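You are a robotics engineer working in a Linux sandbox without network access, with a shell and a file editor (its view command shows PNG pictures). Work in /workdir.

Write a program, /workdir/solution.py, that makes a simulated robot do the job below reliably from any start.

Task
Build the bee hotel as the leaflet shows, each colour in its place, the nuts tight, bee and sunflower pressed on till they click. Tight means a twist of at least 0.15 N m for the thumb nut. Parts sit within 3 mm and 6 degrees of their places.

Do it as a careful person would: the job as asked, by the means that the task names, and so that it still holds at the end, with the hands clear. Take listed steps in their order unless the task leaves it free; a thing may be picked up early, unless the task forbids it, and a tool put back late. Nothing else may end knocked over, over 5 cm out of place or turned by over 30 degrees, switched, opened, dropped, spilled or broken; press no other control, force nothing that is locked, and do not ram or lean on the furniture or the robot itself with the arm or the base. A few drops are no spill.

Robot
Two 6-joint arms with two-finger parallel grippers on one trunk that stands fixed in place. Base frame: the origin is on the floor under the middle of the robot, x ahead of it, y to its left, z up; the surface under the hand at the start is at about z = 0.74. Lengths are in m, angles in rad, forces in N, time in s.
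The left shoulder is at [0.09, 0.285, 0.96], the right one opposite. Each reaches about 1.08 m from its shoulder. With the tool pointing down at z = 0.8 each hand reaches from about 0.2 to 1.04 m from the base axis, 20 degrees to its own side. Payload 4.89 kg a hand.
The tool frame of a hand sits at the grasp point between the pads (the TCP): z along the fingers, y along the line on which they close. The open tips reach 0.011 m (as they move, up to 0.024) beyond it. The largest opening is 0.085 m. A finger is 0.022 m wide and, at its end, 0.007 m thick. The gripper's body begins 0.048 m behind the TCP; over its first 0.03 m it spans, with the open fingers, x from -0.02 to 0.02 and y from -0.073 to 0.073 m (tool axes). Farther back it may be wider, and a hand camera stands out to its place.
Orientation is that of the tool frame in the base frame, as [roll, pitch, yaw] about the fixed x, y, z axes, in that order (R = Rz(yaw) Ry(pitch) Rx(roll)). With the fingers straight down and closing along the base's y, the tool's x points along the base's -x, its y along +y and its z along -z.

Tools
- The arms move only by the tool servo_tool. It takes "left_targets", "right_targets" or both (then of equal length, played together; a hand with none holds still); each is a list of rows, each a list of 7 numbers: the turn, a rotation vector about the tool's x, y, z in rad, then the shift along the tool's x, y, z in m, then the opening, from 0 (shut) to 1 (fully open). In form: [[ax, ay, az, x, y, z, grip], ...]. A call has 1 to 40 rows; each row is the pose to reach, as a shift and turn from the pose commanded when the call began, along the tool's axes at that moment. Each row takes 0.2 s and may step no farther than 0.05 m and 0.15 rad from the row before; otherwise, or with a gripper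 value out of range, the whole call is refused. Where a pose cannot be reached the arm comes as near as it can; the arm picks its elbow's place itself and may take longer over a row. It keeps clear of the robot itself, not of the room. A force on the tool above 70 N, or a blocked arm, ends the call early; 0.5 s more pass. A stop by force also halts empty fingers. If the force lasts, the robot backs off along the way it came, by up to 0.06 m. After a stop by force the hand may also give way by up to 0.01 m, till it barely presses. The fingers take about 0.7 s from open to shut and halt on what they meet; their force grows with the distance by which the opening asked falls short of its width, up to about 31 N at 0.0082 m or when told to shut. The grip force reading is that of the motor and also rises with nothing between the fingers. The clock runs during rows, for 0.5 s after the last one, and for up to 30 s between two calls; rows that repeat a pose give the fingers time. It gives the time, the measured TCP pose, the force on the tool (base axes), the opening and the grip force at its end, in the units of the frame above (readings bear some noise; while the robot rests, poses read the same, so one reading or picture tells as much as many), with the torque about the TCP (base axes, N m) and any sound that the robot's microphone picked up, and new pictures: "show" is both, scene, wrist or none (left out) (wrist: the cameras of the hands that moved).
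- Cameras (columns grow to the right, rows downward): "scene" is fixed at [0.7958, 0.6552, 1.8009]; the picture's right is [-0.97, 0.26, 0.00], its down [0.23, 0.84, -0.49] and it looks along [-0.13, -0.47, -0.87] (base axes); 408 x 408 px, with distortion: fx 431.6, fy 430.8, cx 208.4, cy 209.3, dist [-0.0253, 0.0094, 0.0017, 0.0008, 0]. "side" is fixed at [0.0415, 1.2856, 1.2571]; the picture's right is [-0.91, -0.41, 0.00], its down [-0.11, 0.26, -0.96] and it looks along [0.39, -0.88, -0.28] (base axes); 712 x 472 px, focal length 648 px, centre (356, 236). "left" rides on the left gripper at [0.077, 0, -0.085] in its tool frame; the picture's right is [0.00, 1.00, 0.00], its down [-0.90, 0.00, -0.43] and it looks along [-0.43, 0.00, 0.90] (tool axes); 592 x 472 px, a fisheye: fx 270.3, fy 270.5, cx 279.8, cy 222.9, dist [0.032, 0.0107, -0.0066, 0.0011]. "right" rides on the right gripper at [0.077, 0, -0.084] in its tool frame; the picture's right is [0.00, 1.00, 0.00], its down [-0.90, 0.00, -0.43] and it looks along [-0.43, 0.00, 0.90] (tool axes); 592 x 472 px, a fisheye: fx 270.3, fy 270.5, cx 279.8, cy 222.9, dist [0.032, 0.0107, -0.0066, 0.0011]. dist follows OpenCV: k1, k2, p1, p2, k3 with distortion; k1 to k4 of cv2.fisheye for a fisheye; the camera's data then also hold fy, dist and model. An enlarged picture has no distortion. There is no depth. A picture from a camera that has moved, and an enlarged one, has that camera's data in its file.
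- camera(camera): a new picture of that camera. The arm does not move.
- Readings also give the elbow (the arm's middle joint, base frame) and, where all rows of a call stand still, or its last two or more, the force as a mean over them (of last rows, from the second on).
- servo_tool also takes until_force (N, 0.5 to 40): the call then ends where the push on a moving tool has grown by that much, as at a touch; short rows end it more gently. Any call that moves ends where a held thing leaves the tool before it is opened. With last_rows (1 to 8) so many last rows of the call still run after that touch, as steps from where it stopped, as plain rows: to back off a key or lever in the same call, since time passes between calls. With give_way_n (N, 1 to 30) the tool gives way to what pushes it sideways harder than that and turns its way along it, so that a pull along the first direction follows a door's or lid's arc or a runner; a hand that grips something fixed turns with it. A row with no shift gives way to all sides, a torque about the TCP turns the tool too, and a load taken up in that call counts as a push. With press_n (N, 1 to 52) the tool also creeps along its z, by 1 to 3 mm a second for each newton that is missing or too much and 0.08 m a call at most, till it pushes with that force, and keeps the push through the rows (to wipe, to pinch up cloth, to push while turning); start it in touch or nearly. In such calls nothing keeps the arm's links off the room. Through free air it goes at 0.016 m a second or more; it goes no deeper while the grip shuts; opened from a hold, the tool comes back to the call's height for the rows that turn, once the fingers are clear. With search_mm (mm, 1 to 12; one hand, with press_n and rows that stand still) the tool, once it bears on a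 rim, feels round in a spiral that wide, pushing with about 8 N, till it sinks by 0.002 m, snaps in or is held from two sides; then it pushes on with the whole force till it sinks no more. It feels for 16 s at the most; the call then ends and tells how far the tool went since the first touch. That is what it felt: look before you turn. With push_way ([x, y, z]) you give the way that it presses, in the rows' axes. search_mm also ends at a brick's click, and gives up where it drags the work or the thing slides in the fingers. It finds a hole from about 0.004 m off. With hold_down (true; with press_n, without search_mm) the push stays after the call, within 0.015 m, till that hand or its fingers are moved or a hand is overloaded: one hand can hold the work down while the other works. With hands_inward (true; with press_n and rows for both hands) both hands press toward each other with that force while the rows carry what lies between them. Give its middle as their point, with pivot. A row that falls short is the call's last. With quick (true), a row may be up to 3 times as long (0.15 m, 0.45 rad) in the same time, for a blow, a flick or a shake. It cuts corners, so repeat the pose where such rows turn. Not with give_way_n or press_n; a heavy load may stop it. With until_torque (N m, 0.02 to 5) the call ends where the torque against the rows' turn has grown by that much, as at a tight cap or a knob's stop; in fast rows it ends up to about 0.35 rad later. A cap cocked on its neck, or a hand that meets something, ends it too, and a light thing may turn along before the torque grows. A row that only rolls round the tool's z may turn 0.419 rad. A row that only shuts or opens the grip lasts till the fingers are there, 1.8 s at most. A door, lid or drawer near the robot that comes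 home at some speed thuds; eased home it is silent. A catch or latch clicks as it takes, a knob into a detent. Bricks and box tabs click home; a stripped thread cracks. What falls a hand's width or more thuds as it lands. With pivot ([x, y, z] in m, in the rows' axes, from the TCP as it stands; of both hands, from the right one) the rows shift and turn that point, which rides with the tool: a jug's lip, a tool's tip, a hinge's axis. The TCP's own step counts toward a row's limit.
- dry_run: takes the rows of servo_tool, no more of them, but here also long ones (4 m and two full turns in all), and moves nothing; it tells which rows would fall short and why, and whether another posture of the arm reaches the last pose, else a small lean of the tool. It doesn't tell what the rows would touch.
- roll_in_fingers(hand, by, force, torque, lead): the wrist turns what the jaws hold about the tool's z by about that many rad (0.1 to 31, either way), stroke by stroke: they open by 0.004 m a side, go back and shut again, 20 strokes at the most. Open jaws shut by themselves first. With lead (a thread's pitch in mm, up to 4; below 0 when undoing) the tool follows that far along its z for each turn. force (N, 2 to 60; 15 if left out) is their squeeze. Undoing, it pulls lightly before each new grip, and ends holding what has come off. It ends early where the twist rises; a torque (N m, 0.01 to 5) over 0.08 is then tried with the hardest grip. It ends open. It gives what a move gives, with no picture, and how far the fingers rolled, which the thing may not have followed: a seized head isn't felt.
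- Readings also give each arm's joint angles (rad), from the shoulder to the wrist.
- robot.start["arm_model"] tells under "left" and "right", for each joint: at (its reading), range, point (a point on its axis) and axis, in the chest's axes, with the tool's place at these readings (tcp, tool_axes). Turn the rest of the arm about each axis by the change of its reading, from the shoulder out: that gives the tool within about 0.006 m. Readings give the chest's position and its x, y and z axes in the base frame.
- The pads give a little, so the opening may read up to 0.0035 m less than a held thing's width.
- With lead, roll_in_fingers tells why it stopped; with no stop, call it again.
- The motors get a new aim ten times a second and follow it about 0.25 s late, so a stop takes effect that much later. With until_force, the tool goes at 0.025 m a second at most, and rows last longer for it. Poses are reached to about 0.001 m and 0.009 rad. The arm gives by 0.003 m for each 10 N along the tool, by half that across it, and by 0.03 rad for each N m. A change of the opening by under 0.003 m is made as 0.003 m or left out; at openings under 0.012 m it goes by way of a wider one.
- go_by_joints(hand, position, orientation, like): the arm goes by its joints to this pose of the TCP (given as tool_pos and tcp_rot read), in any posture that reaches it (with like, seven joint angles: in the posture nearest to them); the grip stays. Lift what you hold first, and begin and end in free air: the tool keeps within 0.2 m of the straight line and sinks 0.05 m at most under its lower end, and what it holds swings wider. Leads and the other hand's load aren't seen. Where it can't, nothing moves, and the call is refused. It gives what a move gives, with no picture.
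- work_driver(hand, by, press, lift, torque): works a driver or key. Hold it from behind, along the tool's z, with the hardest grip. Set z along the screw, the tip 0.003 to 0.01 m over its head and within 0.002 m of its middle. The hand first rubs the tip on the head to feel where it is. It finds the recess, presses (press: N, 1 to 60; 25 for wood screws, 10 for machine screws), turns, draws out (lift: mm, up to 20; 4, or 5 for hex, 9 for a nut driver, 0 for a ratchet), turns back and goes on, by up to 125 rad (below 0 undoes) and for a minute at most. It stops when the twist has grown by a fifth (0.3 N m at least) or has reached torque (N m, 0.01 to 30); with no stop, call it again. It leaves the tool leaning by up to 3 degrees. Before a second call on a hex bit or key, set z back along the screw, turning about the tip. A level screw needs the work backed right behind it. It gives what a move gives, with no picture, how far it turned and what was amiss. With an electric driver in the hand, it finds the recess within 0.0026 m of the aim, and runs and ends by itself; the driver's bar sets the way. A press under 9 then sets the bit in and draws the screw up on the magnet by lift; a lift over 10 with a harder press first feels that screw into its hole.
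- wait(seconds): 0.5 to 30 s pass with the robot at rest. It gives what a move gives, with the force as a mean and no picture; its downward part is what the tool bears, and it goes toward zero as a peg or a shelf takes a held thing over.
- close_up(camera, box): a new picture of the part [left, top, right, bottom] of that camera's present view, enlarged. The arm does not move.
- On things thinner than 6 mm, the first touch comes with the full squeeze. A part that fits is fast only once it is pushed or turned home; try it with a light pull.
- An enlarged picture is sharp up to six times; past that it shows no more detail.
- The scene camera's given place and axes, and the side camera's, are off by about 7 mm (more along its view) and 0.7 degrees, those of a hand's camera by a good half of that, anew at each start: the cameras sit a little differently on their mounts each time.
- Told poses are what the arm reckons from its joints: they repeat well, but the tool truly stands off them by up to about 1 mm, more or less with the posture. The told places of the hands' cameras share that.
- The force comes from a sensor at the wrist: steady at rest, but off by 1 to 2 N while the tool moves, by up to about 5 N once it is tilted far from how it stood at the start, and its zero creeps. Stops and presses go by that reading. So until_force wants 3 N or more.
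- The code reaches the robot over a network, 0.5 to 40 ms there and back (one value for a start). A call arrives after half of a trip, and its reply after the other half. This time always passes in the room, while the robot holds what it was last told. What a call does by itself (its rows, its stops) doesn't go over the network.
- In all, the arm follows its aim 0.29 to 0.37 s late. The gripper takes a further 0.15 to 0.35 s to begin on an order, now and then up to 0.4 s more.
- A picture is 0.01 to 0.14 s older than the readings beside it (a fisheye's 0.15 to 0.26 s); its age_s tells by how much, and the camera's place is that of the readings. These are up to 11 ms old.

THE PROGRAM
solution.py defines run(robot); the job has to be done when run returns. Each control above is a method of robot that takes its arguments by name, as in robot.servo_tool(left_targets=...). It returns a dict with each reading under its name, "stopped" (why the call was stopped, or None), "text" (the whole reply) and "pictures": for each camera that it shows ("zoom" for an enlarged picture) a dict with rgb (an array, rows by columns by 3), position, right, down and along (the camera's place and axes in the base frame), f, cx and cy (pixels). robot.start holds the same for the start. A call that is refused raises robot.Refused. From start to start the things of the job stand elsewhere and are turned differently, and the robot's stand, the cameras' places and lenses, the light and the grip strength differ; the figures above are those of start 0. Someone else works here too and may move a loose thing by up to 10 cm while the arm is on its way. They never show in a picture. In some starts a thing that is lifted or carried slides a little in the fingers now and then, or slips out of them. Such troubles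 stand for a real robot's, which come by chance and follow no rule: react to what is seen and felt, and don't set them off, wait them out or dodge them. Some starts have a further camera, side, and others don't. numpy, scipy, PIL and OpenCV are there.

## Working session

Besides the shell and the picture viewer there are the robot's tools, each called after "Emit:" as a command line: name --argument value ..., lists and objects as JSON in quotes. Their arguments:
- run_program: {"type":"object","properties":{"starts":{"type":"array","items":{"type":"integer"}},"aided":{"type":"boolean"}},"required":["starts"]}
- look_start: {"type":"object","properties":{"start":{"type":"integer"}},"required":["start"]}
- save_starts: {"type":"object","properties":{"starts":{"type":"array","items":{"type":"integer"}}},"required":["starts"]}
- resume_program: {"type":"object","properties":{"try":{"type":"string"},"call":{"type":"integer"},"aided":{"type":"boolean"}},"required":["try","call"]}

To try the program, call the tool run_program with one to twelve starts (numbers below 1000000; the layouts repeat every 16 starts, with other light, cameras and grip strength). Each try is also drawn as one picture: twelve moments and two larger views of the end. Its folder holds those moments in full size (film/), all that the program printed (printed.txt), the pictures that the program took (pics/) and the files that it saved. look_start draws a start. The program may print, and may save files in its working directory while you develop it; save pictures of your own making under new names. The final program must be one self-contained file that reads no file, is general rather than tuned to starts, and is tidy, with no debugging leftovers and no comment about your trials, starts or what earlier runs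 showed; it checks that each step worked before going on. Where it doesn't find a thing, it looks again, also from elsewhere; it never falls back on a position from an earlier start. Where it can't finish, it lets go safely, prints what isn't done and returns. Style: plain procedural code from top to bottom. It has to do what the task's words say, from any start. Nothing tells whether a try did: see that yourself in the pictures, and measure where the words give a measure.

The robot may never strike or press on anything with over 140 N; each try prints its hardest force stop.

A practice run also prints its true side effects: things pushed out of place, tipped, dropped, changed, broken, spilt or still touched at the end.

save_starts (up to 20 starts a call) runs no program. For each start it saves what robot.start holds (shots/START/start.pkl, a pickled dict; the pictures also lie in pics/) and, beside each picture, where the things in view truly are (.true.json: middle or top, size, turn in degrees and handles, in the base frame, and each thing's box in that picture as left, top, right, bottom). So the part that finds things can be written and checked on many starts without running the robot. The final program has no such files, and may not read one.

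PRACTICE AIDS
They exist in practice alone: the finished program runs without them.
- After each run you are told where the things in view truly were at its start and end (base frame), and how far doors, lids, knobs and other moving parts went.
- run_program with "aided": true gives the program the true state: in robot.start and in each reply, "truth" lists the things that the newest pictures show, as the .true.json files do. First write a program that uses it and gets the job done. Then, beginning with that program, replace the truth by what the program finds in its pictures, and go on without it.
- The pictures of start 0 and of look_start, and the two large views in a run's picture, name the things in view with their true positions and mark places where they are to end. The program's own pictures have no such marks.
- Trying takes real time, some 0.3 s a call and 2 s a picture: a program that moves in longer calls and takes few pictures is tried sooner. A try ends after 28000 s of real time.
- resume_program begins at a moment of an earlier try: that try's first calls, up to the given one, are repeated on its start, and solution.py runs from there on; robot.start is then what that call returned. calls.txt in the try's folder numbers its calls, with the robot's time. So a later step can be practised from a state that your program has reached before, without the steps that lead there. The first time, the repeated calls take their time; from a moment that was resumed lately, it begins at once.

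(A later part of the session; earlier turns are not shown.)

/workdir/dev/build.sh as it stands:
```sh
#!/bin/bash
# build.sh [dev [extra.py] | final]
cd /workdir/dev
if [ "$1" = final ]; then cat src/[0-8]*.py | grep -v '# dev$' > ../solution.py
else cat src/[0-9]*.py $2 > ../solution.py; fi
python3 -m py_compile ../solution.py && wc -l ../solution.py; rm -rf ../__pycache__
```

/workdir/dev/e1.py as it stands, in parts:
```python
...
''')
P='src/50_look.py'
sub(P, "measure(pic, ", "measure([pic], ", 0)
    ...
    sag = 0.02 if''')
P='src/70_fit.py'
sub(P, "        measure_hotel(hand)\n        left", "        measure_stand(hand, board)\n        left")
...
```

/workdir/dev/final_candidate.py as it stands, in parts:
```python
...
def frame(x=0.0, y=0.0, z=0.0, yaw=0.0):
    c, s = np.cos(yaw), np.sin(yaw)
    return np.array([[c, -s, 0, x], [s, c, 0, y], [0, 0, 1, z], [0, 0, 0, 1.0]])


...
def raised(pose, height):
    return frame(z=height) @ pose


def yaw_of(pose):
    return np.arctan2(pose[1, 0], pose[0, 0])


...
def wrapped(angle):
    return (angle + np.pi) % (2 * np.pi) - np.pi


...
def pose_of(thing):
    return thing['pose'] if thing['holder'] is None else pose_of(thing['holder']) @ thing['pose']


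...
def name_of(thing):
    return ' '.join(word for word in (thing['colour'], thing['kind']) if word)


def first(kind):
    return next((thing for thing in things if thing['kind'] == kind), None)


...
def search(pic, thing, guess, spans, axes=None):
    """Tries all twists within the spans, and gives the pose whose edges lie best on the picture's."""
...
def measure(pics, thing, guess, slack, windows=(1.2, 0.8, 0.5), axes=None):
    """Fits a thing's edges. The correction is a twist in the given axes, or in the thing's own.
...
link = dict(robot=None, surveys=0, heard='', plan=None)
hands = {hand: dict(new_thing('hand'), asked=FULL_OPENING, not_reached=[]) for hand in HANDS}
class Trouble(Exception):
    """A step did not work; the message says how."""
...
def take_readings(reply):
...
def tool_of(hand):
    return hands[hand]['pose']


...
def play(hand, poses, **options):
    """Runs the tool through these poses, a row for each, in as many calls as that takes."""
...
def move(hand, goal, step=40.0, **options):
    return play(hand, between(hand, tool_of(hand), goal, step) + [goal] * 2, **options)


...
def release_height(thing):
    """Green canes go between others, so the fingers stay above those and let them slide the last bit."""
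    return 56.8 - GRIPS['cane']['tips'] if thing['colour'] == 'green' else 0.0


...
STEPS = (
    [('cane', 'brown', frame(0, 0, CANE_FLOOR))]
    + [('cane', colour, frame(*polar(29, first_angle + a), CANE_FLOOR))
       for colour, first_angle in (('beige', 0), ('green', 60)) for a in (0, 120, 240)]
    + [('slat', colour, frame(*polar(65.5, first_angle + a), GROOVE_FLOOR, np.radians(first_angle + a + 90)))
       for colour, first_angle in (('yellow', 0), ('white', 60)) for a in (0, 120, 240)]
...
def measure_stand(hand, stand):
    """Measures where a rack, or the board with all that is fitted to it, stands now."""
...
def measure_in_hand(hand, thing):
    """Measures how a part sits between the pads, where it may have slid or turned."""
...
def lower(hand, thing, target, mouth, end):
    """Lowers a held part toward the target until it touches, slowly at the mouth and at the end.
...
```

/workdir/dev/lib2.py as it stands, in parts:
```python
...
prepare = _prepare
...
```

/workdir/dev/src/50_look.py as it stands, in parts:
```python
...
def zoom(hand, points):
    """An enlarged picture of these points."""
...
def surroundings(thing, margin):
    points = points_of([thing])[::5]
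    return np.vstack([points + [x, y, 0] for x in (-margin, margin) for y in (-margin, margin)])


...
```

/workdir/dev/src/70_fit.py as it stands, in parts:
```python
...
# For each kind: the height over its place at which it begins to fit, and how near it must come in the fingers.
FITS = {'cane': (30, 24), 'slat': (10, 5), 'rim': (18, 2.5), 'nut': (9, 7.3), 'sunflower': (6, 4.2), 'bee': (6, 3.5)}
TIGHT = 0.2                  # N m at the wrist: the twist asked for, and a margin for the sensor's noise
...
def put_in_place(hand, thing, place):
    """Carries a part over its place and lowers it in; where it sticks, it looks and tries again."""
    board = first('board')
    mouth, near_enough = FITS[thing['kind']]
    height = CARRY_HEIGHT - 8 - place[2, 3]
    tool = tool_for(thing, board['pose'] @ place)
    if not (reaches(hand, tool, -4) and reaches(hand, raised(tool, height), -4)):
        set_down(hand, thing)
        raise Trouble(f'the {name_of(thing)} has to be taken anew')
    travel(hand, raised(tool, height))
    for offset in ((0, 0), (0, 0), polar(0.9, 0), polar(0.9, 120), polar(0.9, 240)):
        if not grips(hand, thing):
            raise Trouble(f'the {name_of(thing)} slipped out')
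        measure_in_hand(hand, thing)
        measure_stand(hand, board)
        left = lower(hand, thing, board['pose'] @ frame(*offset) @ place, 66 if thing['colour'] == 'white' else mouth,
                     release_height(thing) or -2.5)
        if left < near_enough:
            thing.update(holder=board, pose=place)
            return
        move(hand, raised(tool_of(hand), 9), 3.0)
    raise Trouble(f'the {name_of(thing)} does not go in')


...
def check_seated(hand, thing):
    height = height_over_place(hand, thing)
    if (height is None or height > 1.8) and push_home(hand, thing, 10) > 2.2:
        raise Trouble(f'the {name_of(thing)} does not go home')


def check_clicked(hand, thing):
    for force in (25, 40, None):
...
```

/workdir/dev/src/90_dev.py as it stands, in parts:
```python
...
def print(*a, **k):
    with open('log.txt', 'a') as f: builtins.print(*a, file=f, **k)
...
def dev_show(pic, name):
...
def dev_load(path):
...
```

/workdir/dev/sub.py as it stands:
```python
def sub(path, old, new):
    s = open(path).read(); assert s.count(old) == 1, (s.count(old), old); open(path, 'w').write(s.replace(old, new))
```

```bash
cd /workdir; cat dev/x9.py; cat dev/src/90_dev.py | head -70; ls runs/030_start80 | grep -E "^(state|p1[56])" | tail -22 | tr '\n' ' '; grep -E "^ *(58[6-9]|59[0-9]|60[0-9])" runs/030_start80/calls.txt | cut -c1-150; sed -n '79,118p' dev/src/30_arms.py
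```

```text
# practice only: can the bee be turned on its peg?
def turn_seen(hand, thing):
    pic = zoom(hand, surroundings(thing, 8)); known = pose_of(thing)
    pose = search(pic, thing, known, [0, 0, 0.35, 3, 3, 2])
    pose, share, hits = measure([pic], thing, pose, [.01, .02, .1, 1, 1, 1])
    d = inv(known) @ pose
    print('  seen share %.2f yaw %.1f' % (share, np.degrees(yaw_of(d))), d[:3, 3].round(1))
    dev_show(pic, 'turn')
    return yaw_of(d)
def run(robot):
    link['robot'] = robot
    dev_load('/workdir/runs/030_start80/state0583.pkl'); lens = {h: hands[h]['lens'] for h in HANDS}
    dev_load('/workdir/runs/030_start80/p163.pkl')
    take_readings(robot.start)
    hand, bee, board = 'right', first('bee'), first('board')
    plan = bee['plan']
    travel(hand, raised(pose_of(bee) @ plan['grasp'], 32), 30)
    measure_stand(hand, board)
    a = turn_seen(hand, bee)
    at = lambda angle, dx=0: pose_of(bee) @ frame(yaw=angle) @ frame(x=dx) @ plan['grasp']
    move(hand, at(a), 4.0, until_force=6)
    r = set_opening(hand, 0); print('shut', hands[hand]['opening'], r[hand + '_torque'], hands[hand]['force'])
    turn_seen(hand, bee)
    for k in range(1, 7):
        r = move(hand, at(a - 0.05 * k), 4.0, until_torque=0.12)
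        print('turn', k, r[hand + '_torque'], hands[hand]['force'], hands[hand]['opening'], np.degrees(yaw_of(inv(at(0)) @ tool_of(hand))).round(1))
        turn_seen(hand, bee)
        if r['stopped']: break
    let_go(hand, bee)
    measure_stand(hand, board)
    turn_seen(hand, bee)


# ---- practice hooks
import pickle, os, time, copy, builtins
def print(*a, **k):
    with open('log.txt', 'a') as f: builtins.print(*a, file=f, **k)
DEV = dict(n=0, calls=0, raw=[])
_call = call
def call(control, **arguments):
    reply = _call(control, **arguments)
    DEV['calls'] += 1; DEV['reply'] = reply
    for line in reply['text'].split('\n'):
        if 'sound' in line.lower() or 'hear' in line.lower(): print('    [call %d] %s' % (DEV['calls'], line))
    if reply.get('stopped'): print('    [call %d] stopped: %s' % (DEV['calls'], reply['stopped'].replace('the force on the tool changed by as much as was asked; the commanded pose now lies on the row\'s line, as far along as the tool got', 'touch').replace('the torque grew by the amount asked; the commanded pose is now the measured one', 'twist at')))
    return reply
_prepare = prepare
def prepare(raw, hand, tool, opening, load=()):
    pic = _prepare(raw, hand, tool, opening, load)
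    DEV['n'] += 1; pic['n'] = DEV['n']
    light = {h: {k: v for k, v in s.items() if k != 'lens'} for h, s in hands.items()}
    L = [dict(t, plan=t.get('plan') and dict(t['plan'], thing=None), holder=None, held_by=next((h for h in HANDS if t['holder'] is hands[h]), None), holder_at=next((i for i, o in enumerate(things) if o is t['holder']), None)) for t in things]
    pickle.dump(dict(raw=raw, hand=hand, tool=tool, opening=opening, things=L, hands=light, camera_error=camera_error, table_height=table_height, table_tint=table_tint, call=DEV['calls']), open('p%03d.pkl' % DEV['n'], 'wb'))
    return pic
def dev_show(pic, name):
    im = np.ascontiguousarray(pic['rgb'][..., ::-1].astype(np.uint8))
    for t in things:
        if t['kind'] in ('table', 'leaflet') or t['done']: continue
        if norm(pose_of(t)[:2, 3] - pic['tool'][:2, 3]) > 170: continue
        P, _ = edges_in_view(pic, t, pose_of(t))
        if len(P):
            for u in project(pic, carried(pose_of(t), P)):
                if abs(u).max() < 2000: cv2.circle(im, tuple(int(v) for v in np.round(u * 16)), 14, (255, 0, 255), -1, cv2.LINE_AA, 4)
    cv2.putText(im, '%d %s' % (pic['n'], name), (4, 20), 0, .7, (0, 0, 255), 2)
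    cv2.imwrite('v%03d.jpg' % pic['n'], im)
    print('      (v%03d call %d)' % (pic['n'], DEV['calls']))
def dev_save():
    L = [dict(t, plan=t.get('plan') and dict(t['plan'], thing=None), holder=None, held_by=next((h for h in HANDS if t['holder'] is hands[h]), None), holder_at=next((i for i, o in enumerate(things) if o is t['holder']), None)) for t in things]
    pickle.dump(dict(things=L, hands={h: {k: v for k, v in s.items()} for h, s in hands.items()}, camera_error=camera_error, table_height=table_height, table_tint=table_tint), open('state%04d.pkl' % DEV['calls'], 'wb'))
    print('  [state at call %d]' % DEV['calls'])
def dev_load(path):
    D = pickle.load(open(path, 'rb'))
    things[:] = D['things']
    for h in HANDS: hands[h].update(D['hands'][h])
    for t in things:
        t['holder'] = hands[t['held_by']] if t['held_by'] else things[t['holder_at']] if t['holder_at'] is not None else None
    for t in things:
        t.setdefault('moves', 0); t.setdefault('tries', 0); t.setdefault('fallen', False)
        if t.get('plan'): t['plan'].setdefault('width', GRIPS[t['kind']]['width'])
        if t.get('plan'): t['plan']['thing'] = t
    camera_error.update(D['camera_error']); table_height.update(D['table_height']); table_tint.update(D['table_tint'])
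    return D
np.set_printoptions(suppress=True, linewidth=200)
def dev_examined(pics, thing, spot, pose, share, hits):
    pickle.dump(dict(ns=[p['n'] for p in pics], spot=spot, at=next(i for i, t in enumerate(things) if t is thing)), open('ex%03d.pkl' % pics[-1]['n'], 'wb')) if pics else None
    if pose is None: return print('  examine: nothing')
    thing['pose'] = pose
    print('  examine', name_of(thing), 'share %.2f hits %d' % (share, hits), 'middle', (middle_of(thing) - [0, 0, table_height['left']]).round(1), 'lean %.2f' % lean_of(pose), 'up in part', pose[2, :3].round(2), '(x%03d call %d)' % (pics[-1]['n'], DEV['calls']))
    ims = []
    for pic in pics:
        im = np.ascontiguousarray(pic['rgb'][..., ::-1].astype(np.uint8))
        for u in project(pic, carried(pose, next(edges_in_view(pic, thing, pose)))):
            if abs(u).max() < 2000: cv2.circle(im, tuple(int(v) for v in np.round(u * 16)), 18, (255, 0, 255), -1, cv2.LINE_AA, 4)
        ims.append(cv2.resize(im, (400, 400), interpolation=cv2.INTER_AREA))
    cv2.imwrite('x%03d.jpg' % pics[-1]['n'], np.hstack(ims))
    thing['pose'] = np.eye(4)
p162.pkl p163.pkl state0053.pkl state0069.pkl state0084.pkl state0099.pkl state0115.pkl state0132.pkl state0147.pkl state0162.pkl state0178.pkl state0194.pkl state0210.pkl state0240.pkl state0256.pkl state0272.pkl state0289.pkl state0362.pkl state0371.pkl state0495.pkl state0566.pkl state0583.pkl 586 1319.8 s servo_tool
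587 1319.8 s close_up
588 1322.4 s servo_tool
589 1323.8 s servo_tool
590 1325.8 s servo_tool
591 1331.6 s servo_tool
592 1334.8 s servo_tool
593 1334.8 s close_up
594 1335.9 s close_up
595 1338.3 s servo_tool
596 1340.5 s servo_tool
597 1342.3 s servo_tool
598 1342.3 s close_up
599 1343.2 s close_up
600 1346.0 s servo_tool
601 1348.0 s servo_tool
602 1349.8 s servo_tool
603 1349.8 s close_up
604 1350.8 s close_up
605 1353.8 s servo_tool
606 1356.0 s servo_tool
607 1359.0 s servo_tool
608 1360.9 s servo_tool
609 1363.3 s servo_tool
def between(hand, start, goal, step):
    """Poses on a straight way, turning the way round that keeps the wrist within its range."""
    ends = []
    for pose in (start, goal):
        axis = np.cross(-UP, pose[:3, 2])
        lean = axis / (norm(axis) + 1e-12) * np.arccos(np.clip(-pose[2, 2], -1, 1))
        yaw = yaw_of(twist([*-lean, 0, 0, 0]) @ pose @ inv(pointing_down()))
        pan, _, roll, _ = posture(hand, pose)
        ends.append(np.r_[lean, pose[:3, 3], pan + roll + wrapped(yaw - pan - roll)])
    change = ends[1] - ends[0]
    count = int(max(norm(change[3:6]) / step, (norm(change[:3]) + abs(change[6])) / 0.13)) + 1
    return [twist(e[:6]) @ pointing_down(e[6]) for e in np.linspace(ends[0], ends[1], count + 1)[1:]]


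def play(hand, poses, **options):
    """Runs the tool through these poses, a row for each, in as many calls as that takes."""
    while True:
        rows = []
        for pose in poses[:40]:
            change = inv(tool_of(hand)) @ pose
            turn = Rotation.from_matrix(change[:3, :3]).as_rotvec()
            if norm(turn) > 2.7:
                break
            rows.append([*map(float, turn), *map(float, change[:3, 3] / 1000), hands[hand]['asked'] / FULL_OPENING])
        reply = call('servo_tool', **{hand + '_targets': rows}, **options)
        poses = poses[len(rows):]
        if reply['stopped'] or not poses:
            return reply


def move(hand, goal, step=40.0, **options):
    return play(hand, between(hand, tool_of(hand), goal, step) + [goal] * 2, **options)


def set_opening(hand, opening):
    hands[hand]['asked'] = float(np.clip(opening, 0, FULL_OPENING))
    return play(hand, [tool_of(hand)] * 2)


# ---------------------------------------------------------------- keeping clear
```

```bash
cd /workdir; cat > dev/x10.py <<'EOF'
# practice only: what does a light press do to a bee that stands off its peg?
def run(robot):
    link['robot'] = robot
    dev_load('/workdir/runs/030_start80/state0583.pkl')
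    dev_load('/workdir/runs/030_start80/p158.pkl')
    take_readings(robot.start)
    hand, bee, board = 'right', first('bee'), first('board')
    place = STEPS[-1][2]
    link['heard'] = ''
    def tell(word):
        measure_in_hand(hand, bee)
        d = inv(board['pose'] @ place) @ pose_of(bee)
        print('RES', word, d[:3, 3].round(2), 'yaw %.1f' % np.degrees(yaw_of(d)), hands[hand]['force'], 'snap' in link['heard'])
    for offset in ((0, 0), (0, 0.8), (0, -0.8), (0.8, 0), (-0.8, 0), (0, 1.6), (0, -1.6), (1.6, 0), (-1.6, 0), (0.8, 0.8), (-0.8, -0.8), (0, 0)):
        print('RES offset', offset)
        tell('above')
        measure_stand(hand, board)
        lower(hand, bee, board['pose'] @ place @ frame(*offset), 6, -2.5)
        tell('lowered')
        if 'snap' in link['heard']: break
        play(hand, [tool_of(hand)] * 6, press_n=4, push_way=[float(v) for v in -tool_of(hand)[2, :3]])
        tell('pressed')
        if 'snap' in link['heard']: break
        move(hand, raised(tool_of(hand), 12), 3.0)
EOF
dev/build.sh dev x10.py; grep -c "heard: snap" runs/030_start8*/log.txt; for d in runs/02[89]_start* runs/030_start*; do grep -B2 "heard: snap" $d/log.txt | grep -c "stopped.*touch"; done | tr '\n' ' '; grep -A1 "heard: snap" runs/02[89]_start*/log.txt runs/030*/log.txt | grep lowered | head
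```

```text
1968 ../solution.py
runs/030_start80/log.txt:2
runs/030_start81/log.txt:2
runs/030_start82/log.txt:2
runs/030_start83/log.txt:2
runs/030_start84/log.txt:2
runs/030_start85/log.txt:2
2 2 2 1 2 1 2 2 2 2 2 2 2 2 2 1 2 2 2 2 2 2 2 1 
```

Emit:
resume_program --try "030_start80" --call 594

```text
start 80: the program ran to its end; ended at 1489 s after 96 calls; force stops 0; side effects: inn bee is still touched; picture: runs/032_start80/film.png
truly, at the start (base frame, m): hexagon back board middle [0.478, -0.015, 0.785], turned 99.0 degrees; brown bamboo cane middle [0.801, 0.171, 0.767], turned 94.0 degrees; beige bamboo cane middle [0.724, 0.496, 0.767], turned 24.0 degrees; green bamboo cane middle [0.839, 0.285, 0.767], turned -66.0 degrees; beige bamboo cane middle [0.705, 0.413, 0.767], turned 133.0 degrees; green bamboo cane middle [0.452, 0.12, 0.767], turned -70.0 degrees; beige bamboo cane middle [0.739, -0.07, 0.767], turned -67.0 degrees; green bamboo cane middle [0.647, 0.432, 0.767], turned 101.0 degrees; yellow wall slat middle [0.616, 0.15, 0.781], turned -90.0 degrees; yellow wall slat middle [0.658, 0.15, 0.781], turned -90.0 degrees; yellow wall slat middle [0.7, 0.15, 0.781], turned -90.0 degrees; white wall slat middle [0.598, -0.182, 0.781], turned -95.0 degrees; white wall slat middle [0.639, -0.185, 0.781], turned -95.0 degrees; white wall slat middle [0.681, -0.188, 0.781], turned -95.0 degrees; hexagon rim middle [0.889, -0.457, 0.747], turned -28.0 degrees; thumb nut middle [0.806, 0.11, 0.747], turned -76.0 degrees
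truly, at the end (base frame, m): hexagon back board middle [0.48, -0.019, 0.785], turned 101.0 degrees; brown bamboo cane middle [0.493, -0.016, 0.783], turned 93.0 degrees; beige bamboo cane middle [0.471, -0.036, 0.783], turned 49.0 degrees; green bamboo cane middle [0.515, 0.003, 0.783], turned 171.0 degrees; beige bamboo cane middle [0.487, 0.012, 0.783], turned 65.0 degrees; green bamboo cane middle [0.466, -0.007, 0.783], turned -53.0 degrees; beige bamboo cane middle [0.52, -0.026, 0.783], turned 82.0 degrees; green bamboo cane middle [0.499, -0.045, 0.783], turned 139.0 degrees; yellow wall slat middle [0.481, 0.048, 0.779], turned -169.0 degrees; yellow wall slat middle [0.444, -0.06, 0.779], turned -49.0 degrees; yellow wall slat middle [0.555, -0.037, 0.779], turned 71.0 degrees; white wall slat middle [0.431, 0.006, 0.779], turned -109.0 degrees; white wall slat middle [0.506, -0.08, 0.779], turned 11.0 degrees; white wall slat middle [0.542, 0.026, 0.779], turned 131.0 degrees; hexagon rim middle [0.494, -0.016, 0.819], turned 101.0 degrees; thumb nut middle [0.513, 0.042, 0.828], turned 151.0 degrees
```

```bash
cd /workdir; grep -E "^RES|heard" runs/032_start80/log.txt
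```

```text
RES offset (0, 0)
RES above [ 0.25  0.31 18.15] yaw 0.0 [-0.2 -0.8  0.7] False
RES lowered [-0.22 -0.36  1.56] yaw 0.1 [-0.5 -0.3  1. ] False
RES pressed [-0.05 -0.4  -1.24] yaw 0.3 [-0.1  0.   2.7] False
RES offset (0, 0.8)
RES above [-0.42 -0.05 10.24] yaw -0.0 [-0.3 -1.   0.3] False
RES lowered [-0.06  0.49  2.79] yaw 0.6 [-0.3  0.   1.7] False
RES pressed [0.07 0.4  2.95] yaw 1.1 [-0.6 -0.3  3.8] False
RES offset (0, -0.8)
RES above [ 0.71  0.47 13.65] yaw 0.4 [-0.7 -0.6  1.1] False
RES lowered [-0.51  0.41  3.89] yaw 8.2 [-1.  -0.5  1.6] False
RES pressed [0.5  0.46 5.04] yaw 8.5 [-1.4 -0.5  4. ] False
RES offset (0.8, 0)
RES above [-0.78  0.49 15.25] yaw 6.1 [-0.5 -0.3  0.6] False
RES lowered [ 0.29 -0.11  2.58] yaw 1.9 [ 0.2 -0.6  1.5] False
RES pressed [ 0.67 -0.13  3.11] yaw 1.7 [-0.1 -0.9  3.8] False
RES offset (-0.8, 0)
RES above [ 0.98  0.08 14.41] yaw 0.7 [-0.4 -1.   0.6] False
RES lowered [-1.55  0.1   3.72] yaw 0.1 [-0.1 -0.6  1.2] False
RES pressed [-1.88  0.03  3.03] yaw 0.4 [-0.3 -0.7  3.8] False
RES offset (0, 1.6)
RES above [-1.39  0.33 14.86] yaw -0.5 [-0.5 -0.3  0.8] False
RES lowered [-0.73  1.67  3.61] yaw 1.1 [-0.7 -0.4  1.1] False
RES pressed [-0.76  1.58  3.67] yaw 0.8 [-1.1 -0.9  3.1] False
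RES offset (0, -1.6)
RES above [-0.45  1.97 14.31] yaw 0.1 [-0.1 -0.8  0.8] False
RES lowered [ 0.73 -2.54  5.  ] yaw -0.9 [-0.4 -0.4  1.8] False
RES pressed [ 0.53 -2.6   4.87] yaw -0.5 [-0.6 -0.3  3.6] False
RES offset (1.6, 0)
RES above [ 1.12 -2.39 16.62] yaw -0.3 [-0.1 -0.6  0.6] False
RES lowered [0.44 0.88 3.6 ] yaw 0.8 [-0.6 -0.2  2.4] False
RES pressed [0.33 0.85 3.44] yaw 1.2 [-0.6  0.1  2.1] False
RES offset (-1.6, 0)
RES above [ 0.29  0.46 14.82] yaw 0.3 [-0.4 -0.5  0.7] False
RES lowered [-1.79  0.04 -1.34] yaw 1.5 [-0.2 -0.5  2.5] False
RES pressed [-1.23  0.36 -1.37] yaw 1.5 [ 0.1 -1.1  4.1] False
RES offset (0.8, 0.8)
RES above [-1.64  0.87  9.94] yaw 0.3 [-0.3 -0.2  0.7] False
RES lowered [1.94 1.21 3.94] yaw 0.2 [-0.8 -0.5  2. ] False
RES pressed [1.59 1.21 3.49] yaw -0.3 [-1.2 -0.8  3.7] False
RES offset (-0.8, -0.8)
RES above [ 1.05  0.59 14.67] yaw -0.0 [-0.2 -0.9  0.3] False
RES lowered [ 0.57 -0.97  1.01] yaw 1.2 [-0.5 -0.4  2.3] False
RES pressed [ 4.5  -1.27  6.08] yaw 1.0 [-1.   0.   3.8] False
RES offset (0, 0)
RES above [-0.51 -0.68 11.04] yaw -0.2 [ 0.  -0.8  1.5] False
RES lowered [-1.01 -0.14 -1.11] yaw 1.5 [ 0.6 -0.7  2.6] False
RES pressed [-0.14 -0.17 -0.45] yaw 1.2 [ 0.9 -1.3  3.9] False
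```

```bash
cd /workdir/dev; cp -r src src_old7
python3 - <<'EOF'
from sub import sub
sub('src/70_fit.py', "'bee': (6, 3.5)}", "'bee': (6, 2.5)}")
sub('src/70_fit.py', """        left = lower(hand, thing, board['pose'] @ frame(*offset) @ place, 66 if thing['colour'] == 'white' else mouth,
                     release_height(thing) or -2.5)
        if left < near_enough:
""", """        target = board['pose'] @ frame(*offset) @ place
        left = lower(hand, thing, target, 66 if thing['colour'] == 'white' else mouth, release_height(thing) or -2.5)
        # The bee can swivel between the pads as it meets its peg, and it cannot be turned once it has clicked.
        if left < near_enough and (thing['kind'] != 'bee' or turn_from(hand, thing, target) < np.radians(3.5)):
""")
sub('src/70_fit.py', """        raise Trouble(f'the {name_of(thing)} does not go home')
""", """        raise Trouble(f'the {name_of(thing)} does not go home')
    if thing['kind'] == 'bee' and turn_from(hand, thing, pose_of(thing)) > np.radians(6):
        raise Trouble('the bee sits askew on its peg')
""")
s = open('src/50_look.py').read().rstrip('\n')
s += '''


def turn_from(hand, thing, target):
    """Measures the angle by which a part at its place is turned from the way that the target points."""
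    pic, axes = zoom(hand, surroundings(thing, 8)), raised(pose_of(thing), 8)
    pose = search(pic, thing, pose_of(thing), [0, 0, 0.2, 3, 2, 2], axes)
    pose, share, _ = measure([pic], thing, pose, [.01, .02, .1, 1, 1, 1], axes=axes)
    print('  turn share %.2f angle %.1f' % (share, np.degrees(wrapped(yaw_of(pose) - yaw_of(target)))))  # dev
    dev_show(pic, 'turn')  # dev
    return abs(wrapped(yaw_of(pose) - yaw_of(target)))


'''
open('src/50_look.py', 'w').write(s)
EOF
tail -c 200 src_old7/50_look.py | cat -A | tail -4; tail -3 src/50_look.py | cat -A; cat lib2.py
cat > t14.py <<'EOF'
import sys, re
exec(open('/workdir/dev/lib2.py').read())
L = open('/workdir/runs/032_start80/log.txt').read().split('\n')
n = None
for l in L:
    m = re.search(r'\(v(\d+)', l)
    if m: n = int(m.group(1))
    if l.startswith('RES') and 'offset' not in l:
        D = dev_load('/workdir/runs/032_start80/p%03d.pkl' % n); pic = prepare(D['raw'], D['hand'], D['tool'], D['opening'])
        thing = first('bee'); target = first('board')['pose'] @ STEPS[-1][2]
        axes = raised(pose_of(thing), 8)
        pose = search(pic, thing, pose_of(thing), [0, 0, 0.2, 3, 2, 2], axes)
        pose, share, _ = measure([pic], thing, pose, [.01, .02, .1, 1, 1, 1], axes=axes)
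        builtins.print(l[:50], '| %.2f %.1f' % (share, np.degrees(wrapped(yaw_of(pose) - yaw_of(target)))))
EOF
python3 t14.py
```

```text
    dev_show(pic, 'fitted')  # dev$
    return pose[2, 3] - known[2, 3] if share > 0.6 and hits > 15 else None$
$
$
    return abs(wrapped(yaw_of(pose) - yaw_of(target)))$
$
$
import glob
for _f in sorted(glob.glob('/workdir/dev/src/[0-9]*.py')): exec(compile(open(_f).read(), _f, 'exec'))
prepare = _prepare
def load(run, n):
    D = dev_load(glob.glob('/workdir/runs/%s*/p%03d.pkl' % (run, n))[0])
    pic = prepare(D['raw'], D['hand'], D['tool'], D['opening']); pic['n'] = n
    return pic
def change_in(axes, a, b):
    c = inv(axes) @ b @ inv(a) @ axes
    return np.r_[Rotation.from_matrix(c[:3, :3]).as_rotvec().round(3), c[:3, 3].round(2)]
RES above [ 0.25  0.31 18.15] yaw 0.0 [-0.2 -0.8   | 0.92 0.1
RES lowered [-0.22 -0.36  1.56] yaw 0.1 [-0.5 -0.3 | 0.89 0.3
RES pressed [-0.05 -0.4  -1.24] yaw 0.3 [-0.1  0.  | 0.92 0.5
RES above [-0.42 -0.05 10.24] yaw -0.0 [-0.3 -1.   | 0.98 0.1
RES lowered [-0.06  0.49  2.79] yaw 0.6 [-0.3  0.  | 0.96 0.8
RES pressed [0.07 0.4  2.95] yaw 1.1 [-0.6 -0.3  3 | 0.91 1.2
RES above [ 0.71  0.47 13.65] yaw 0.4 [-0.7 -0.6   | 0.92 0.7
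RES lowered [-0.51  0.41  3.89] yaw 8.2 [-1.  -0.5 | 0.92 6.9
RES pressed [0.5  0.46 5.04] yaw 8.5 [-1.4 -0.5  4 | 0.89 7.7
RES above [-0.78  0.49 15.25] yaw 6.1 [-0.5 -0.3   | 0.98 7.1
RES lowered [ 0.29 -0.11  2.58] yaw 1.9 [ 0.2 -0.6 | 0.88 1.4
RES pressed [ 0.67 -0.13  3.11] yaw 1.7 [-0.1 -0.9 | 0.90 1.6
RES above [ 0.98  0.08 14.41] yaw 0.7 [-0.4 -1.    | 0.82 1.5
RES lowered [-1.55  0.1   3.72] yaw 0.1 [-0.1 -0.6 | 0.82 0.7
RES pressed [-1.88  0.03  3.03] yaw 0.4 [-0.3 -0.7 | 0.88 0.6
RES above [-1.39  0.33 14.86] yaw -0.5 [-0.5 -0.3  | 0.85 0.4
RES lowered [-0.73  1.67  3.61] yaw 1.1 [-0.7 -0.4 | 0.84 1.2
RES pressed [-0.76  1.58  3.67] yaw 0.8 [-1.1 -0.9 | 0.90 0.6
RES above [-0.45  1.97 14.31] yaw 0.1 [-0.1 -0.8   | 0.86 -0.4
RES lowered [ 0.73 -2.54  5.  ] yaw -0.9 [-0.4 -0. | 0.90 -0.8
RES pressed [ 0.53 -2.6   4.87] yaw -0.5 [-0.6 -0. | 0.85 -0.5
RES above [ 1.12 -2.39 16.62] yaw -0.3 [-0.1 -0.6  | 0.90 0.1
RES lowered [0.44 0.88 3.6 ] yaw 0.8 [-0.6 -0.2  2 | 0.81 -0.5
RES pressed [0.33 0.85 3.44] yaw 1.2 [-0.6  0.1  2 | 0.90 1.3
RES above [ 0.29  0.46 14.82] yaw 0.3 [-0.4 -0.5   | 0.88 0.6
RES lowered [-1.79  0.04 -1.34] yaw 1.5 [-0.2 -0.5 | 0.89 1.8
RES pressed [-1.23  0.36 -1.37] yaw 1.5 [ 0.1 -1.1 | 0.86 1.9
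RES above [-1.64  0.87  9.94] yaw 0.3 [-0.3 -0.2   | 0.82 0.1
RES lowered [1.94 1.21 3.94] yaw 0.2 [-0.8 -0.5  2 | 0.85 0.6
RES pressed [1.59 1.21 3.49] yaw -0.3 [-1.2 -0.8   | 0.90 0.2
RES above [ 1.05  0.59 14.67] yaw -0.0 [-0.2 -0.9  | 0.88 0.2
RES lowered [ 0.57 -0.97  1.01] yaw 1.2 [-0.5 -0.4 | 0.89 1.0
RES pressed [ 4.5  -1.27  6.08] yaw 1.0 [-1.   0.  | 0.86 1.1
RES above [-0.51 -0.68 11.04] yaw -0.2 [ 0.  -0.8  | 0.85 1.1
RES lowered [-1.01 -0.14 -1.11] yaw 1.5 [ 0.6 -0.7 | 0.86 1.6
RES pressed [-0.14 -0.17 -0.45] yaw 1.2 [ 0.9 -1.3 | 0.87 1.4
```

```bash
cd /workdir; dev/build.sh final && python3 dev/lint.py; cp solution.py dev/final_candidate.py; dev/build.sh dev; df -h /workdir | tail -1
```

```text
1852 ../solution.py
unused local turn_from {'share'}
1957 ../solution.py
/dev/vda        252G   38G   44G  47% /
```

Emit:
run_program --starts '[86,87,88,89,90,91,92,93]'

```text
start 86: the program ran to its end; ended at 1482 s after 623 calls; force stops 0; side effects: none; picture: runs/033_start86/film.png
truly, at the start (base frame, m): hexagon back board middle [0.733, -0.133, 0.785], turned -88.0 degrees; brown bamboo cane middle [0.933, 0.114, 0.767], turned -89.0 degrees; beige bamboo cane middle [0.738, 0.402, 0.767], turned -152.0 degrees; green bamboo cane middle [0.568, 0.251, 0.767], turned -5.0 degrees; beige bamboo cane middle [0.84, 0.117, 0.767], turned 14.0 degrees; green bamboo cane middle [0.536, -0.008, 0.767], turned -124.0 degrees; beige bamboo cane middle [0.734, 0.265, 0.767], turned 36.0 degrees; green bamboo cane middle [0.609, 0.052, 0.767], turned -36.0 degrees; yellow wall slat middle [0.667, 0.096, 0.781], turned -93.0 degrees; yellow wall slat middle [0.709, 0.093, 0.781], turned -93.0 degrees; yellow wall slat middle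 [0.751, 0.091, 0.781], turned -93.0 degrees; white wall slat middle [0.629, -0.366, 0.781], turned -88.0 degrees; white wall slat middle [0.671, -0.364, 0.781], turned -88.0 degrees; white wall slat middle [0.713, -0.363, 0.781], turned -88.0 degrees; hexagon rim middle [0.586, -0.575, 0.747], turned -36.0 degrees; thumb nut middle [0.492, 0.123, 0.747], turned -100.0 degrees
truly, at the end (base frame, m): hexagon back board middle [0.731, -0.134, 0.785], turned -89.0 degrees; brown bamboo cane middle [0.718, -0.134, 0.783], turned -132.0 degrees; beige bamboo cane middle [0.743, -0.118, 0.783], turned 44.0 degrees; green bamboo cane middle [0.718, -0.105, 0.783], turned -85.0 degrees; beige bamboo cane middle [0.693, -0.12, 0.783], turned -64.0 degrees; green bamboo cane middle [0.744, -0.148, 0.783], turned -37.0 degrees; beige bamboo cane middle [0.719, -0.163, 0.783], turned 127.0 degrees; green bamboo cane middle [0.693, -0.15, 0.783], turned 5.0 degrees; yellow wall slat middle [0.72, -0.199, 0.779], turned 1.0 degrees; yellow wall slat middle [0.774, -0.1, 0.779], turned 121.0 degrees; yellow wall slat middle [0.661, -0.102, 0.779], turned -119.0 degrees; white wall slat middle [0.776, -0.165, 0.779], turned 62.0 degrees; white wall slat middle [0.717, -0.068, 0.779], turned -179.0 degrees; white wall slat middle [0.662, -0.167, 0.779], turned -59.0 degrees; hexagon rim middle [0.718, -0.135, 0.819], turned -89.0 degrees; thumb nut middle [0.78, -0.132, 0.828], turned -56.0 degrees

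start 87: the program ran to its end; ended at 1502 s after 643 calls; force stops 0; side effects: none; picture: runs/033_start87/film.png
truly, at the start (base frame, m): hexagon back board middle [0.831, -0.141, 0.785], turned -90.0 degrees; brown bamboo cane middle [0.598, -0.057, 0.767], turned 79.0 degrees; beige bamboo cane middle [0.748, 0.143, 0.767], turned 174.0 degrees; green bamboo cane middle [0.596, -0.001, 0.767], turned -168.0 degrees; beige bamboo cane middle [0.872, 0.15, 0.767], turned 82.0 degrees; green bamboo cane middle [0.879, 0.051, 0.767], turned -121.0 degrees; beige bamboo cane middle [0.655, 0.287, 0.767], turned 119.0 degrees; green bamboo cane middle [0.596, 0.275, 0.767], turned 53.0 degrees; yellow wall slat middle [0.736, 0.019, 0.781], turned -77.0 degrees; yellow wall slat middle [0.777, 0.028, 0.781], turned -77.0 degrees; yellow wall slat middle [0.818, 0.038, 0.781], turned -77.0 degrees; white wall slat middle [0.827, -0.345, 0.781], turned -82.0 degrees; white wall slat middle [0.868, -0.339, 0.781], turned -82.0 degrees; white wall slat middle [0.91, -0.333, 0.781], turned -82.0 degrees; hexagon rim middle [0.707, -0.52, 0.747], turned 79.0 degrees; thumb nut middle [0.918, 0.101, 0.747], turned 175.0 degrees
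truly, at the end (base frame, m): hexagon back board middle [0.83, -0.142, 0.785], turned -89.0 degrees; brown bamboo cane middle [0.817, -0.143, 0.783], turned -9.0 degrees; beige bamboo cane middle [0.842, -0.128, 0.783], turned 116.0 degrees; green bamboo cane middle [0.817, -0.114, 0.783], turned 104.0 degrees; beige bamboo cane middle [0.792, -0.129, 0.783], turned 38.0 degrees; green bamboo cane middle [0.793, -0.158, 0.783], turned -115.0 degrees; beige bamboo cane middle [0.818, -0.172, 0.783], turned 165.0 degrees; green bamboo cane middle [0.843, -0.157, 0.783], turned 102.0 degrees; yellow wall slat middle [0.819, -0.208, 0.779], turned 1.0 degrees; yellow wall slat middle [0.874, -0.109, 0.779], turned 121.0 degrees; yellow wall slat middle [0.76, -0.112, 0.779], turned -119.0 degrees; white wall slat middle [0.875, -0.175, 0.779], turned 61.0 degrees; white wall slat middle [0.816, -0.078, 0.779], turned -179.0 degrees; white wall slat middle [0.762, -0.177, 0.779], turned -59.0 degrees; hexagon rim middle [0.817, -0.143, 0.819], turned -88.0 degrees; thumb nut middle [0.788, -0.197, 0.828], turned 161.0 degrees

start 88: the program ran to its end; ended at 1328 s after 582 calls; force stops 0; side effects: none; picture: runs/033_start88/film.png
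truly, at the start (base frame, m): hexagon back board middle [0.782, -0.069, 0.785], turned -93.0 degrees; brown bamboo cane middle [0.818, 0.228, 0.767], turned 136.0 degrees; beige bamboo cane middle [0.986, 0.187, 0.767], turned 103.0 degrees; green bamboo cane middle [0.786, 0.408, 0.767], turned -122.0 degrees; beige bamboo cane middle [0.735, 0.506, 0.767], turned 73.0 degrees; green bamboo cane middle [0.767, 0.333, 0.767], turned -144.0 degrees; beige bamboo cane middle [0.572, 0.252, 0.767], turned -16.0 degrees; green bamboo cane middle [0.77, 0.253, 0.767], turned 69.0 degrees; yellow wall slat middle [0.674, 0.168, 0.781], turned -93.0 degrees; yellow wall slat middle [0.716, 0.165, 0.781], turned -93.0 degrees; yellow wall slat middle [0.758, 0.163, 0.781], turned -93.0 degrees; white wall slat middle [0.569, -0.226, 0.781], turned -92.0 degrees; white wall slat middle [0.611, -0.227, 0.781], turned -92.0 degrees; white wall slat middle [0.653, -0.228, 0.781], turned -92.0 degrees; hexagon rim middle [0.616, -0.423, 0.747], turned -59.0 degrees; thumb nut middle [0.536, 0.087, 0.747], turned -79.0 degrees
truly, at the end (base frame, m): hexagon back board middle [0.785, -0.068, 0.785], turned -95.0 degrees; brown bamboo cane middle [0.772, -0.067, 0.783], turned 143.0 degrees; beige bamboo cane middle [0.748, -0.05, 0.783], turned 93.0 degrees; green bamboo cane middle [0.745, -0.08, 0.783], turned -126.0 degrees; beige bamboo cane middle [0.799, -0.055, 0.783], turned -96.0 degrees; green bamboo cane middle [0.797, -0.084, 0.783], turned -95.0 degrees; beige bamboo cane middle [0.769, -0.096, 0.783], turned 24.0 degrees; green bamboo cane middle [0.775, -0.039, 0.783], turned -76.0 degrees; yellow wall slat middle [0.767, -0.133, 0.779], turned -5.0 degrees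; yellow wall slat middle [0.831, -0.04, 0.779], turned 115.0 degrees; yellow wall slat middle [0.718, -0.03, 0.779], turned -125.0 degrees; white wall slat middle [0.826, -0.105, 0.779], turned 55.0 degrees; white wall slat middle [0.778, -0.002, 0.779], turned 175.0 degrees; white wall slat middle [0.712, -0.095, 0.779], turned -65.0 degrees; hexagon rim middle [0.772, -0.068, 0.819], turned -95.0 degrees; thumb nut middle [0.746, -0.012, 0.828], turned -163.0 degrees

start 89: the program ran to its end; ended at 1155 s after 511 calls; force stops 0; side effects: none; picture: runs/033_start89/film.png
truly, at the start (base frame, m): hexagon back board middle [0.725, -0.151, 0.785], turned 115.0 degrees; brown bamboo cane middle [0.454, 0.02, 0.767], turned 77.0 degrees; beige bamboo cane middle [0.726, 0.371, 0.767], turned 167.0 degrees; green bamboo cane middle [0.517, 0.185, 0.767], turned -157.0 degrees; beige bamboo cane middle [0.969, 0.187, 0.767], turned -165.0 degrees; green bamboo cane middle [0.424, 0.231, 0.767], turned 158.0 degrees; beige bamboo cane middle [0.775, 0.397, 0.767], turned -152.0 degrees; green bamboo cane middle [0.53, 0.123, 0.767], turned -119.0 degrees; yellow wall slat middle [0.602, 0.065, 0.781], turned -75.0 degrees; yellow wall slat middle [0.642, 0.075, 0.781], turned -75.0 degrees; yellow wall slat middle [0.683, 0.086, 0.781], turned -75.0 degrees; white wall slat middle [0.577, -0.342, 0.781], turned -97.0 degrees; white wall slat middle [0.618, -0.347, 0.781], turned -97.0 degrees; white wall slat middle [0.66, -0.352, 0.781], turned -97.0 degrees; hexagon rim middle [0.624, -0.54, 0.747], turned -123.0 degrees; thumb nut middle [0.536, -0.162, 0.747], turned 149.0 degrees
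truly, at the end (base frame, m): hexagon back board middle [0.726, -0.152, 0.785], turned 114.0 degrees; brown bamboo cane middle [0.737, -0.147, 0.783], turned 70.0 degrees; beige bamboo cane middle [0.726, -0.121, 0.783], turned 71.0 degrees; green bamboo cane middle [0.75, -0.174, 0.783], turned -173.0 degrees; beige bamboo cane middle [0.767, -0.151, 0.783], turned -155.0 degrees; green bamboo cane middle [0.709, -0.144, 0.783], turned 94.0 degrees; beige bamboo cane middle [0.721, -0.171, 0.783], turned -113.0 degrees; green bamboo cane middle [0.755, -0.123, 0.783], turned 167.0 degrees; yellow wall slat middle [0.711, -0.087, 0.779], turned -156.0 degrees; yellow wall slat middle [0.699, -0.199, 0.779], turned -36.0 degrees; yellow wall slat middle [0.803, -0.154, 0.779], turned 83.0 degrees; white wall slat middle [0.673, -0.14, 0.779], turned -96.0 degrees; white wall slat middle [0.765, -0.207, 0.779], turned 24.0 degrees; white wall slat middle [0.777, -0.094, 0.779], turned 144.0 degrees; hexagon rim middle [0.738, -0.147, 0.819], turned 113.0 degrees; thumb nut middle [0.682, -0.172, 0.828], turned 137.0 degrees

start 90: the program ran to its end; ended at 1305 s after 563 calls; force stops 0; side effects: none; picture: runs/033_start90/film.png
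truly, at the start (base frame, m): hexagon back board middle [0.751, -0.045, 0.785], turned -90.0 degrees; brown bamboo cane middle [0.85, 0.327, 0.767], turned 92.0 degrees; beige bamboo cane middle [0.732, 0.152, 0.767], turned 3.0 degrees; green bamboo cane middle [0.694, 0.309, 0.767], turned 45.0 degrees; beige bamboo cane middle [0.78, 0.36, 0.767], turned -81.0 degrees; green bamboo cane middle [0.792, 0.158, 0.767], turned -179.0 degrees; beige bamboo cane middle [0.833, 0.148, 0.767], turned 83.0 degrees; green bamboo cane middle [0.839, 0.442, 0.767], turned 167.0 degrees; yellow wall slat middle [0.562, 0.143, 0.781], turned -82.0 degrees; yellow wall slat middle [0.603, 0.148, 0.781], turned -82.0 degrees; yellow wall slat middle [0.645, 0.154, 0.781], turned -82.0 degrees; white wall slat middle [0.667, -0.223, 0.781], turned -107.0 degrees; white wall slat middle [0.707, -0.235, 0.781], turned -107.0 degrees; white wall slat middle [0.747, -0.247, 0.781], turned -107.0 degrees; hexagon rim middle [0.74, -0.449, 0.747], turned -86.0 degrees; thumb nut middle [0.896, -0.077, 0.747], turned -146.0 degrees
truly, at the end (base frame, m): hexagon back board middle [0.751, -0.046, 0.785], turned -90.0 degrees; brown bamboo cane middle [0.737, -0.047, 0.783], turned 93.0 degrees; beige bamboo cane middle [0.738, -0.076, 0.783], turned 93.0 degrees; green bamboo cane middle [0.763, -0.061, 0.783], turned 113.0 degrees; beige bamboo cane middle [0.762, -0.031, 0.783], turned 131.0 degrees; green bamboo cane middle [0.737, -0.018, 0.783], turned 120.0 degrees; beige bamboo cane middle [0.712, -0.032, 0.783], turned 69.0 degrees; green bamboo cane middle [0.712, -0.062, 0.783], turned -158.0 degrees; yellow wall slat middle [0.739, -0.112, 0.779], turned 1.0 degrees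; yellow wall slat middle [0.794, -0.013, 0.779], turned 121.0 degrees; yellow wall slat middle [0.681, -0.014, 0.779], turned -119.0 degrees; white wall slat middle [0.795, -0.079, 0.779], turned 61.0 degrees; white wall slat middle [0.737, 0.019, 0.779], turned -180.0 degrees; white wall slat middle [0.681, -0.08, 0.779], turned -59.0 degrees; hexagon rim middle [0.738, -0.046, 0.819], turned -89.0 degrees; thumb nut middle [0.706, 0.006, 0.828], turned 169.0 degrees

start 91: the program ran to its end; ended at 1310 s after 575 calls; force stops 0; side effects: none; picture: runs/033_start91/film.png
truly, at the start (base frame, m): hexagon back board middle [0.734, -0.152, 0.785], turned 75.0 degrees; brown bamboo cane middle [0.687, 0.011, 0.767], turned 9.0 degrees; beige bamboo cane middle [0.831, 0.285, 0.767], turned 86.0 degrees; green bamboo cane middle [0.955, 0.062, 0.767], turned 29.0 degrees; beige bamboo cane middle [0.752, 0.275, 0.767], turned -94.0 degrees; green bamboo cane middle [1.05, 0.102, 0.767], turned -149.0 degrees; beige bamboo cane middle [0.57, 0.125, 0.767], turned -129.0 degrees; green bamboo cane middle [0.609, 0.228, 0.767], turned -15.0 degrees; yellow wall slat middle [0.759, 0.068, 0.781], turned -89.0 degrees; yellow wall slat middle [0.801, 0.069, 0.781], turned -89.0 degrees; yellow wall slat middle [0.843, 0.07, 0.781], turned -89.0 degrees; white wall slat middle [0.74, -0.329, 0.781], turned -90.0 degrees; white wall slat middle [0.782, -0.329, 0.781], turned -90.0 degrees; white wall slat middle [0.824, -0.329, 0.781], turned -90.0 degrees; hexagon rim middle [0.928, -0.527, 0.747], turned -26.0 degrees; thumb nut middle [0.892, -0.316, 0.747], turned 179.0 degrees
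truly, at the end (base frame, m): hexagon back board middle [0.735, -0.152, 0.785], turned 74.0 degrees; brown bamboo cane middle [0.748, -0.156, 0.783], turned -37.0 degrees; beige bamboo cane middle [0.767, -0.176, 0.783], turned 40.0 degrees; green bamboo cane middle [0.74, -0.184, 0.783], turned 63.0 degrees; beige bamboo cane middle [0.719, -0.163, 0.783], turned -81.0 degrees; green bamboo cane middle [0.775, -0.148, 0.783], turned 103.0 degrees; beige bamboo cane middle [0.756, -0.128, 0.783], turned 96.0 degrees; green bamboo cane middle [0.727, -0.135, 0.783], turned -115.0 degrees; yellow wall slat middle [0.766, -0.093, 0.779], turned 164.0 degrees; yellow wall slat middle [0.684, -0.172, 0.779], turned -75.0 degrees; yellow wall slat middle [0.794, -0.202, 0.779], turned 44.0 degrees; white wall slat middle [0.702, -0.109, 0.779], turned -135.0 degrees; white wall slat middle [0.73, -0.219, 0.779], turned -16.0 degrees; white wall slat middle [0.811, -0.14, 0.779], turned 105.0 degrees; hexagon rim middle [0.748, -0.155, 0.819], turned 74.0 degrees; thumb nut middle [0.689, -0.139, 0.828], turned 130.0 degrees

start 92: the program ran to its end; ended at 1347 s after 579 calls; force stops 0; side effects: none; picture: runs/033_start92/film.png
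truly, at the start (base frame, m): hexagon back board middle [0.746, -0.093, 0.785], turned -15.0 degrees; brown bamboo cane middle [0.885, 0.055, 0.767], turned 81.0 degrees; beige bamboo cane middle [0.701, 0.298, 0.767], turned -173.0 degrees; green bamboo cane middle [0.485, 0.005, 0.767], turned 87.0 degrees; beige bamboo cane middle [0.755, 0.272, 0.767], turned -114.0 degrees; green bamboo cane middle [0.571, 0.165, 0.767], turned 41.0 degrees; beige bamboo cane middle [0.66, 0.252, 0.767], turned -34.0 degrees; green bamboo cane middle [0.655, 0.335, 0.767], turned -53.0 degrees; yellow wall slat middle [0.739, 0.155, 0.781], turned -101.0 degrees; yellow wall slat middle [0.781, 0.147, 0.781], turned -101.0 degrees; yellow wall slat middle [0.822, 0.138, 0.781], turned -101.0 degrees; white wall slat middle [0.647, -0.304, 0.781], turned -103.0 degrees; white wall slat middle [0.688, -0.313, 0.781], turned -103.0 degrees; white wall slat middle [0.729, -0.323, 0.781], turned -103.0 degrees; hexagon rim middle [0.831, -0.564, 0.747], turned -177.0 degrees; thumb nut middle [0.908, 0.251, 0.747], turned -167.0 degrees
truly, at the end (base frame, m): hexagon back board middle [0.745, -0.09, 0.785], turned -15.0 degrees; brown bamboo cane middle [0.742, -0.103, 0.783], turned 65.0 degrees; beige bamboo cane middle [0.734, -0.075, 0.783], turned 141.0 degrees; green bamboo cane middle [0.762, -0.082, 0.783], turned -14.0 degrees; beige bamboo cane middle [0.721, -0.124, 0.783], turned -9.0 degrees; green bamboo cane middle [0.714, -0.095, 0.783], turned -10.0 degrees; beige bamboo cane middle [0.77, -0.11, 0.783], turned -85.0 degrees; green bamboo cane middle [0.75, -0.131, 0.783], turned 8.0 degrees; yellow wall slat middle [0.805, -0.12, 0.779], turned 75.0 degrees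; yellow wall slat middle [0.724, -0.04, 0.779], turned -165.0 degrees; yellow wall slat middle [0.696, -0.15, 0.779], turned -45.0 degrees; white wall slat middle [0.787, -0.056, 0.779], turned 135.0 degrees; white wall slat middle [0.679, -0.086, 0.779], turned -105.0 degrees; white wall slat middle [0.759, -0.166, 0.779], turned 15.0 degrees; hexagon rim middle [0.742, -0.103, 0.819], turned -15.0 degrees; thumb nut middle [0.786, -0.146, 0.828], turned -158.0 degrees

start 93: the program ran to its end; ended at 1461 s after 661 calls; force stops 0; side effects: none; picture: runs/033_start93/film.png
truly, at the start (base frame, m): hexagon back board middle [0.843, -0.085, 0.785], turned 87.0 degrees; brown bamboo cane middle [0.817, 0.354, 0.767], turned -74.0 degrees; beige bamboo cane middle [0.613, -0.065, 0.767], turned -128.0 degrees; green bamboo cane middle [0.894, 0.202, 0.767], turned 44.0 degrees; beige bamboo cane middle [0.607, 0.166, 0.767], turned -20.0 degrees; green bamboo cane middle [0.722, 0.414, 0.767], turned -15.0 degrees; beige bamboo cane middle [0.85, 0.438, 0.767], turned -94.0 degrees; green bamboo cane middle [0.883, 0.311, 0.767], turned 69.0 degrees; yellow wall slat middle [0.713, 0.081, 0.781], turned -61.0 degrees; yellow wall slat middle [0.75, 0.102, 0.781], turned -61.0 degrees; yellow wall slat middle [0.786, 0.122, 0.781], turned -61.0 degrees; white wall slat middle [0.7, -0.242, 0.781], turned -110.0 degrees; white wall slat middle [0.74, -0.256, 0.781], turned -110.0 degrees; white wall slat middle [0.779, -0.27, 0.781], turned -110.0 degrees; hexagon rim middle [0.668, -0.481, 0.747], turned 30.0 degrees; thumb nut middle [1.003, 0.239, 0.747], turned -173.0 degrees
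truly, at the end (base frame, m): hexagon back board middle [0.781, -0.075, 0.785], turned 84.0 degrees; brown bamboo cane middle [0.794, -0.076, 0.783], turned -94.0 degrees; beige bamboo cane middle [0.767, -0.088, 0.783], turned -120.0 degrees; green bamboo cane middle [0.82, -0.064, 0.783], turned -15.0 degrees; beige bamboo cane middle [0.797, -0.047, 0.783], turned -131.0 degrees; green bamboo cane middle [0.771, -0.059, 0.783], turned -72.0 degrees; beige bamboo cane middle [0.817, -0.093, 0.783], turned -129.0 degrees; green bamboo cane middle [0.792, -0.105, 0.783], turned 74.0 degrees; yellow wall slat middle [0.801, -0.011, 0.779], turned 174.0 degrees; yellow wall slat middle [0.734, -0.103, 0.779], turned -66.0 degrees; yellow wall slat middle [0.848, -0.114, 0.779], turned 54.0 degrees; white wall slat middle [0.742, -0.037, 0.779], turned -126.0 degrees; white wall slat middle [0.788, -0.141, 0.779], turned -6.0 degrees; white wall slat middle [0.854, -0.05, 0.779], turned 114.0 degrees; hexagon rim middle [0.794, -0.075, 0.819], turned 84.0 degrees; thumb nut middle [0.83, -0.026, 0.828], turned 63.0 degrees
```

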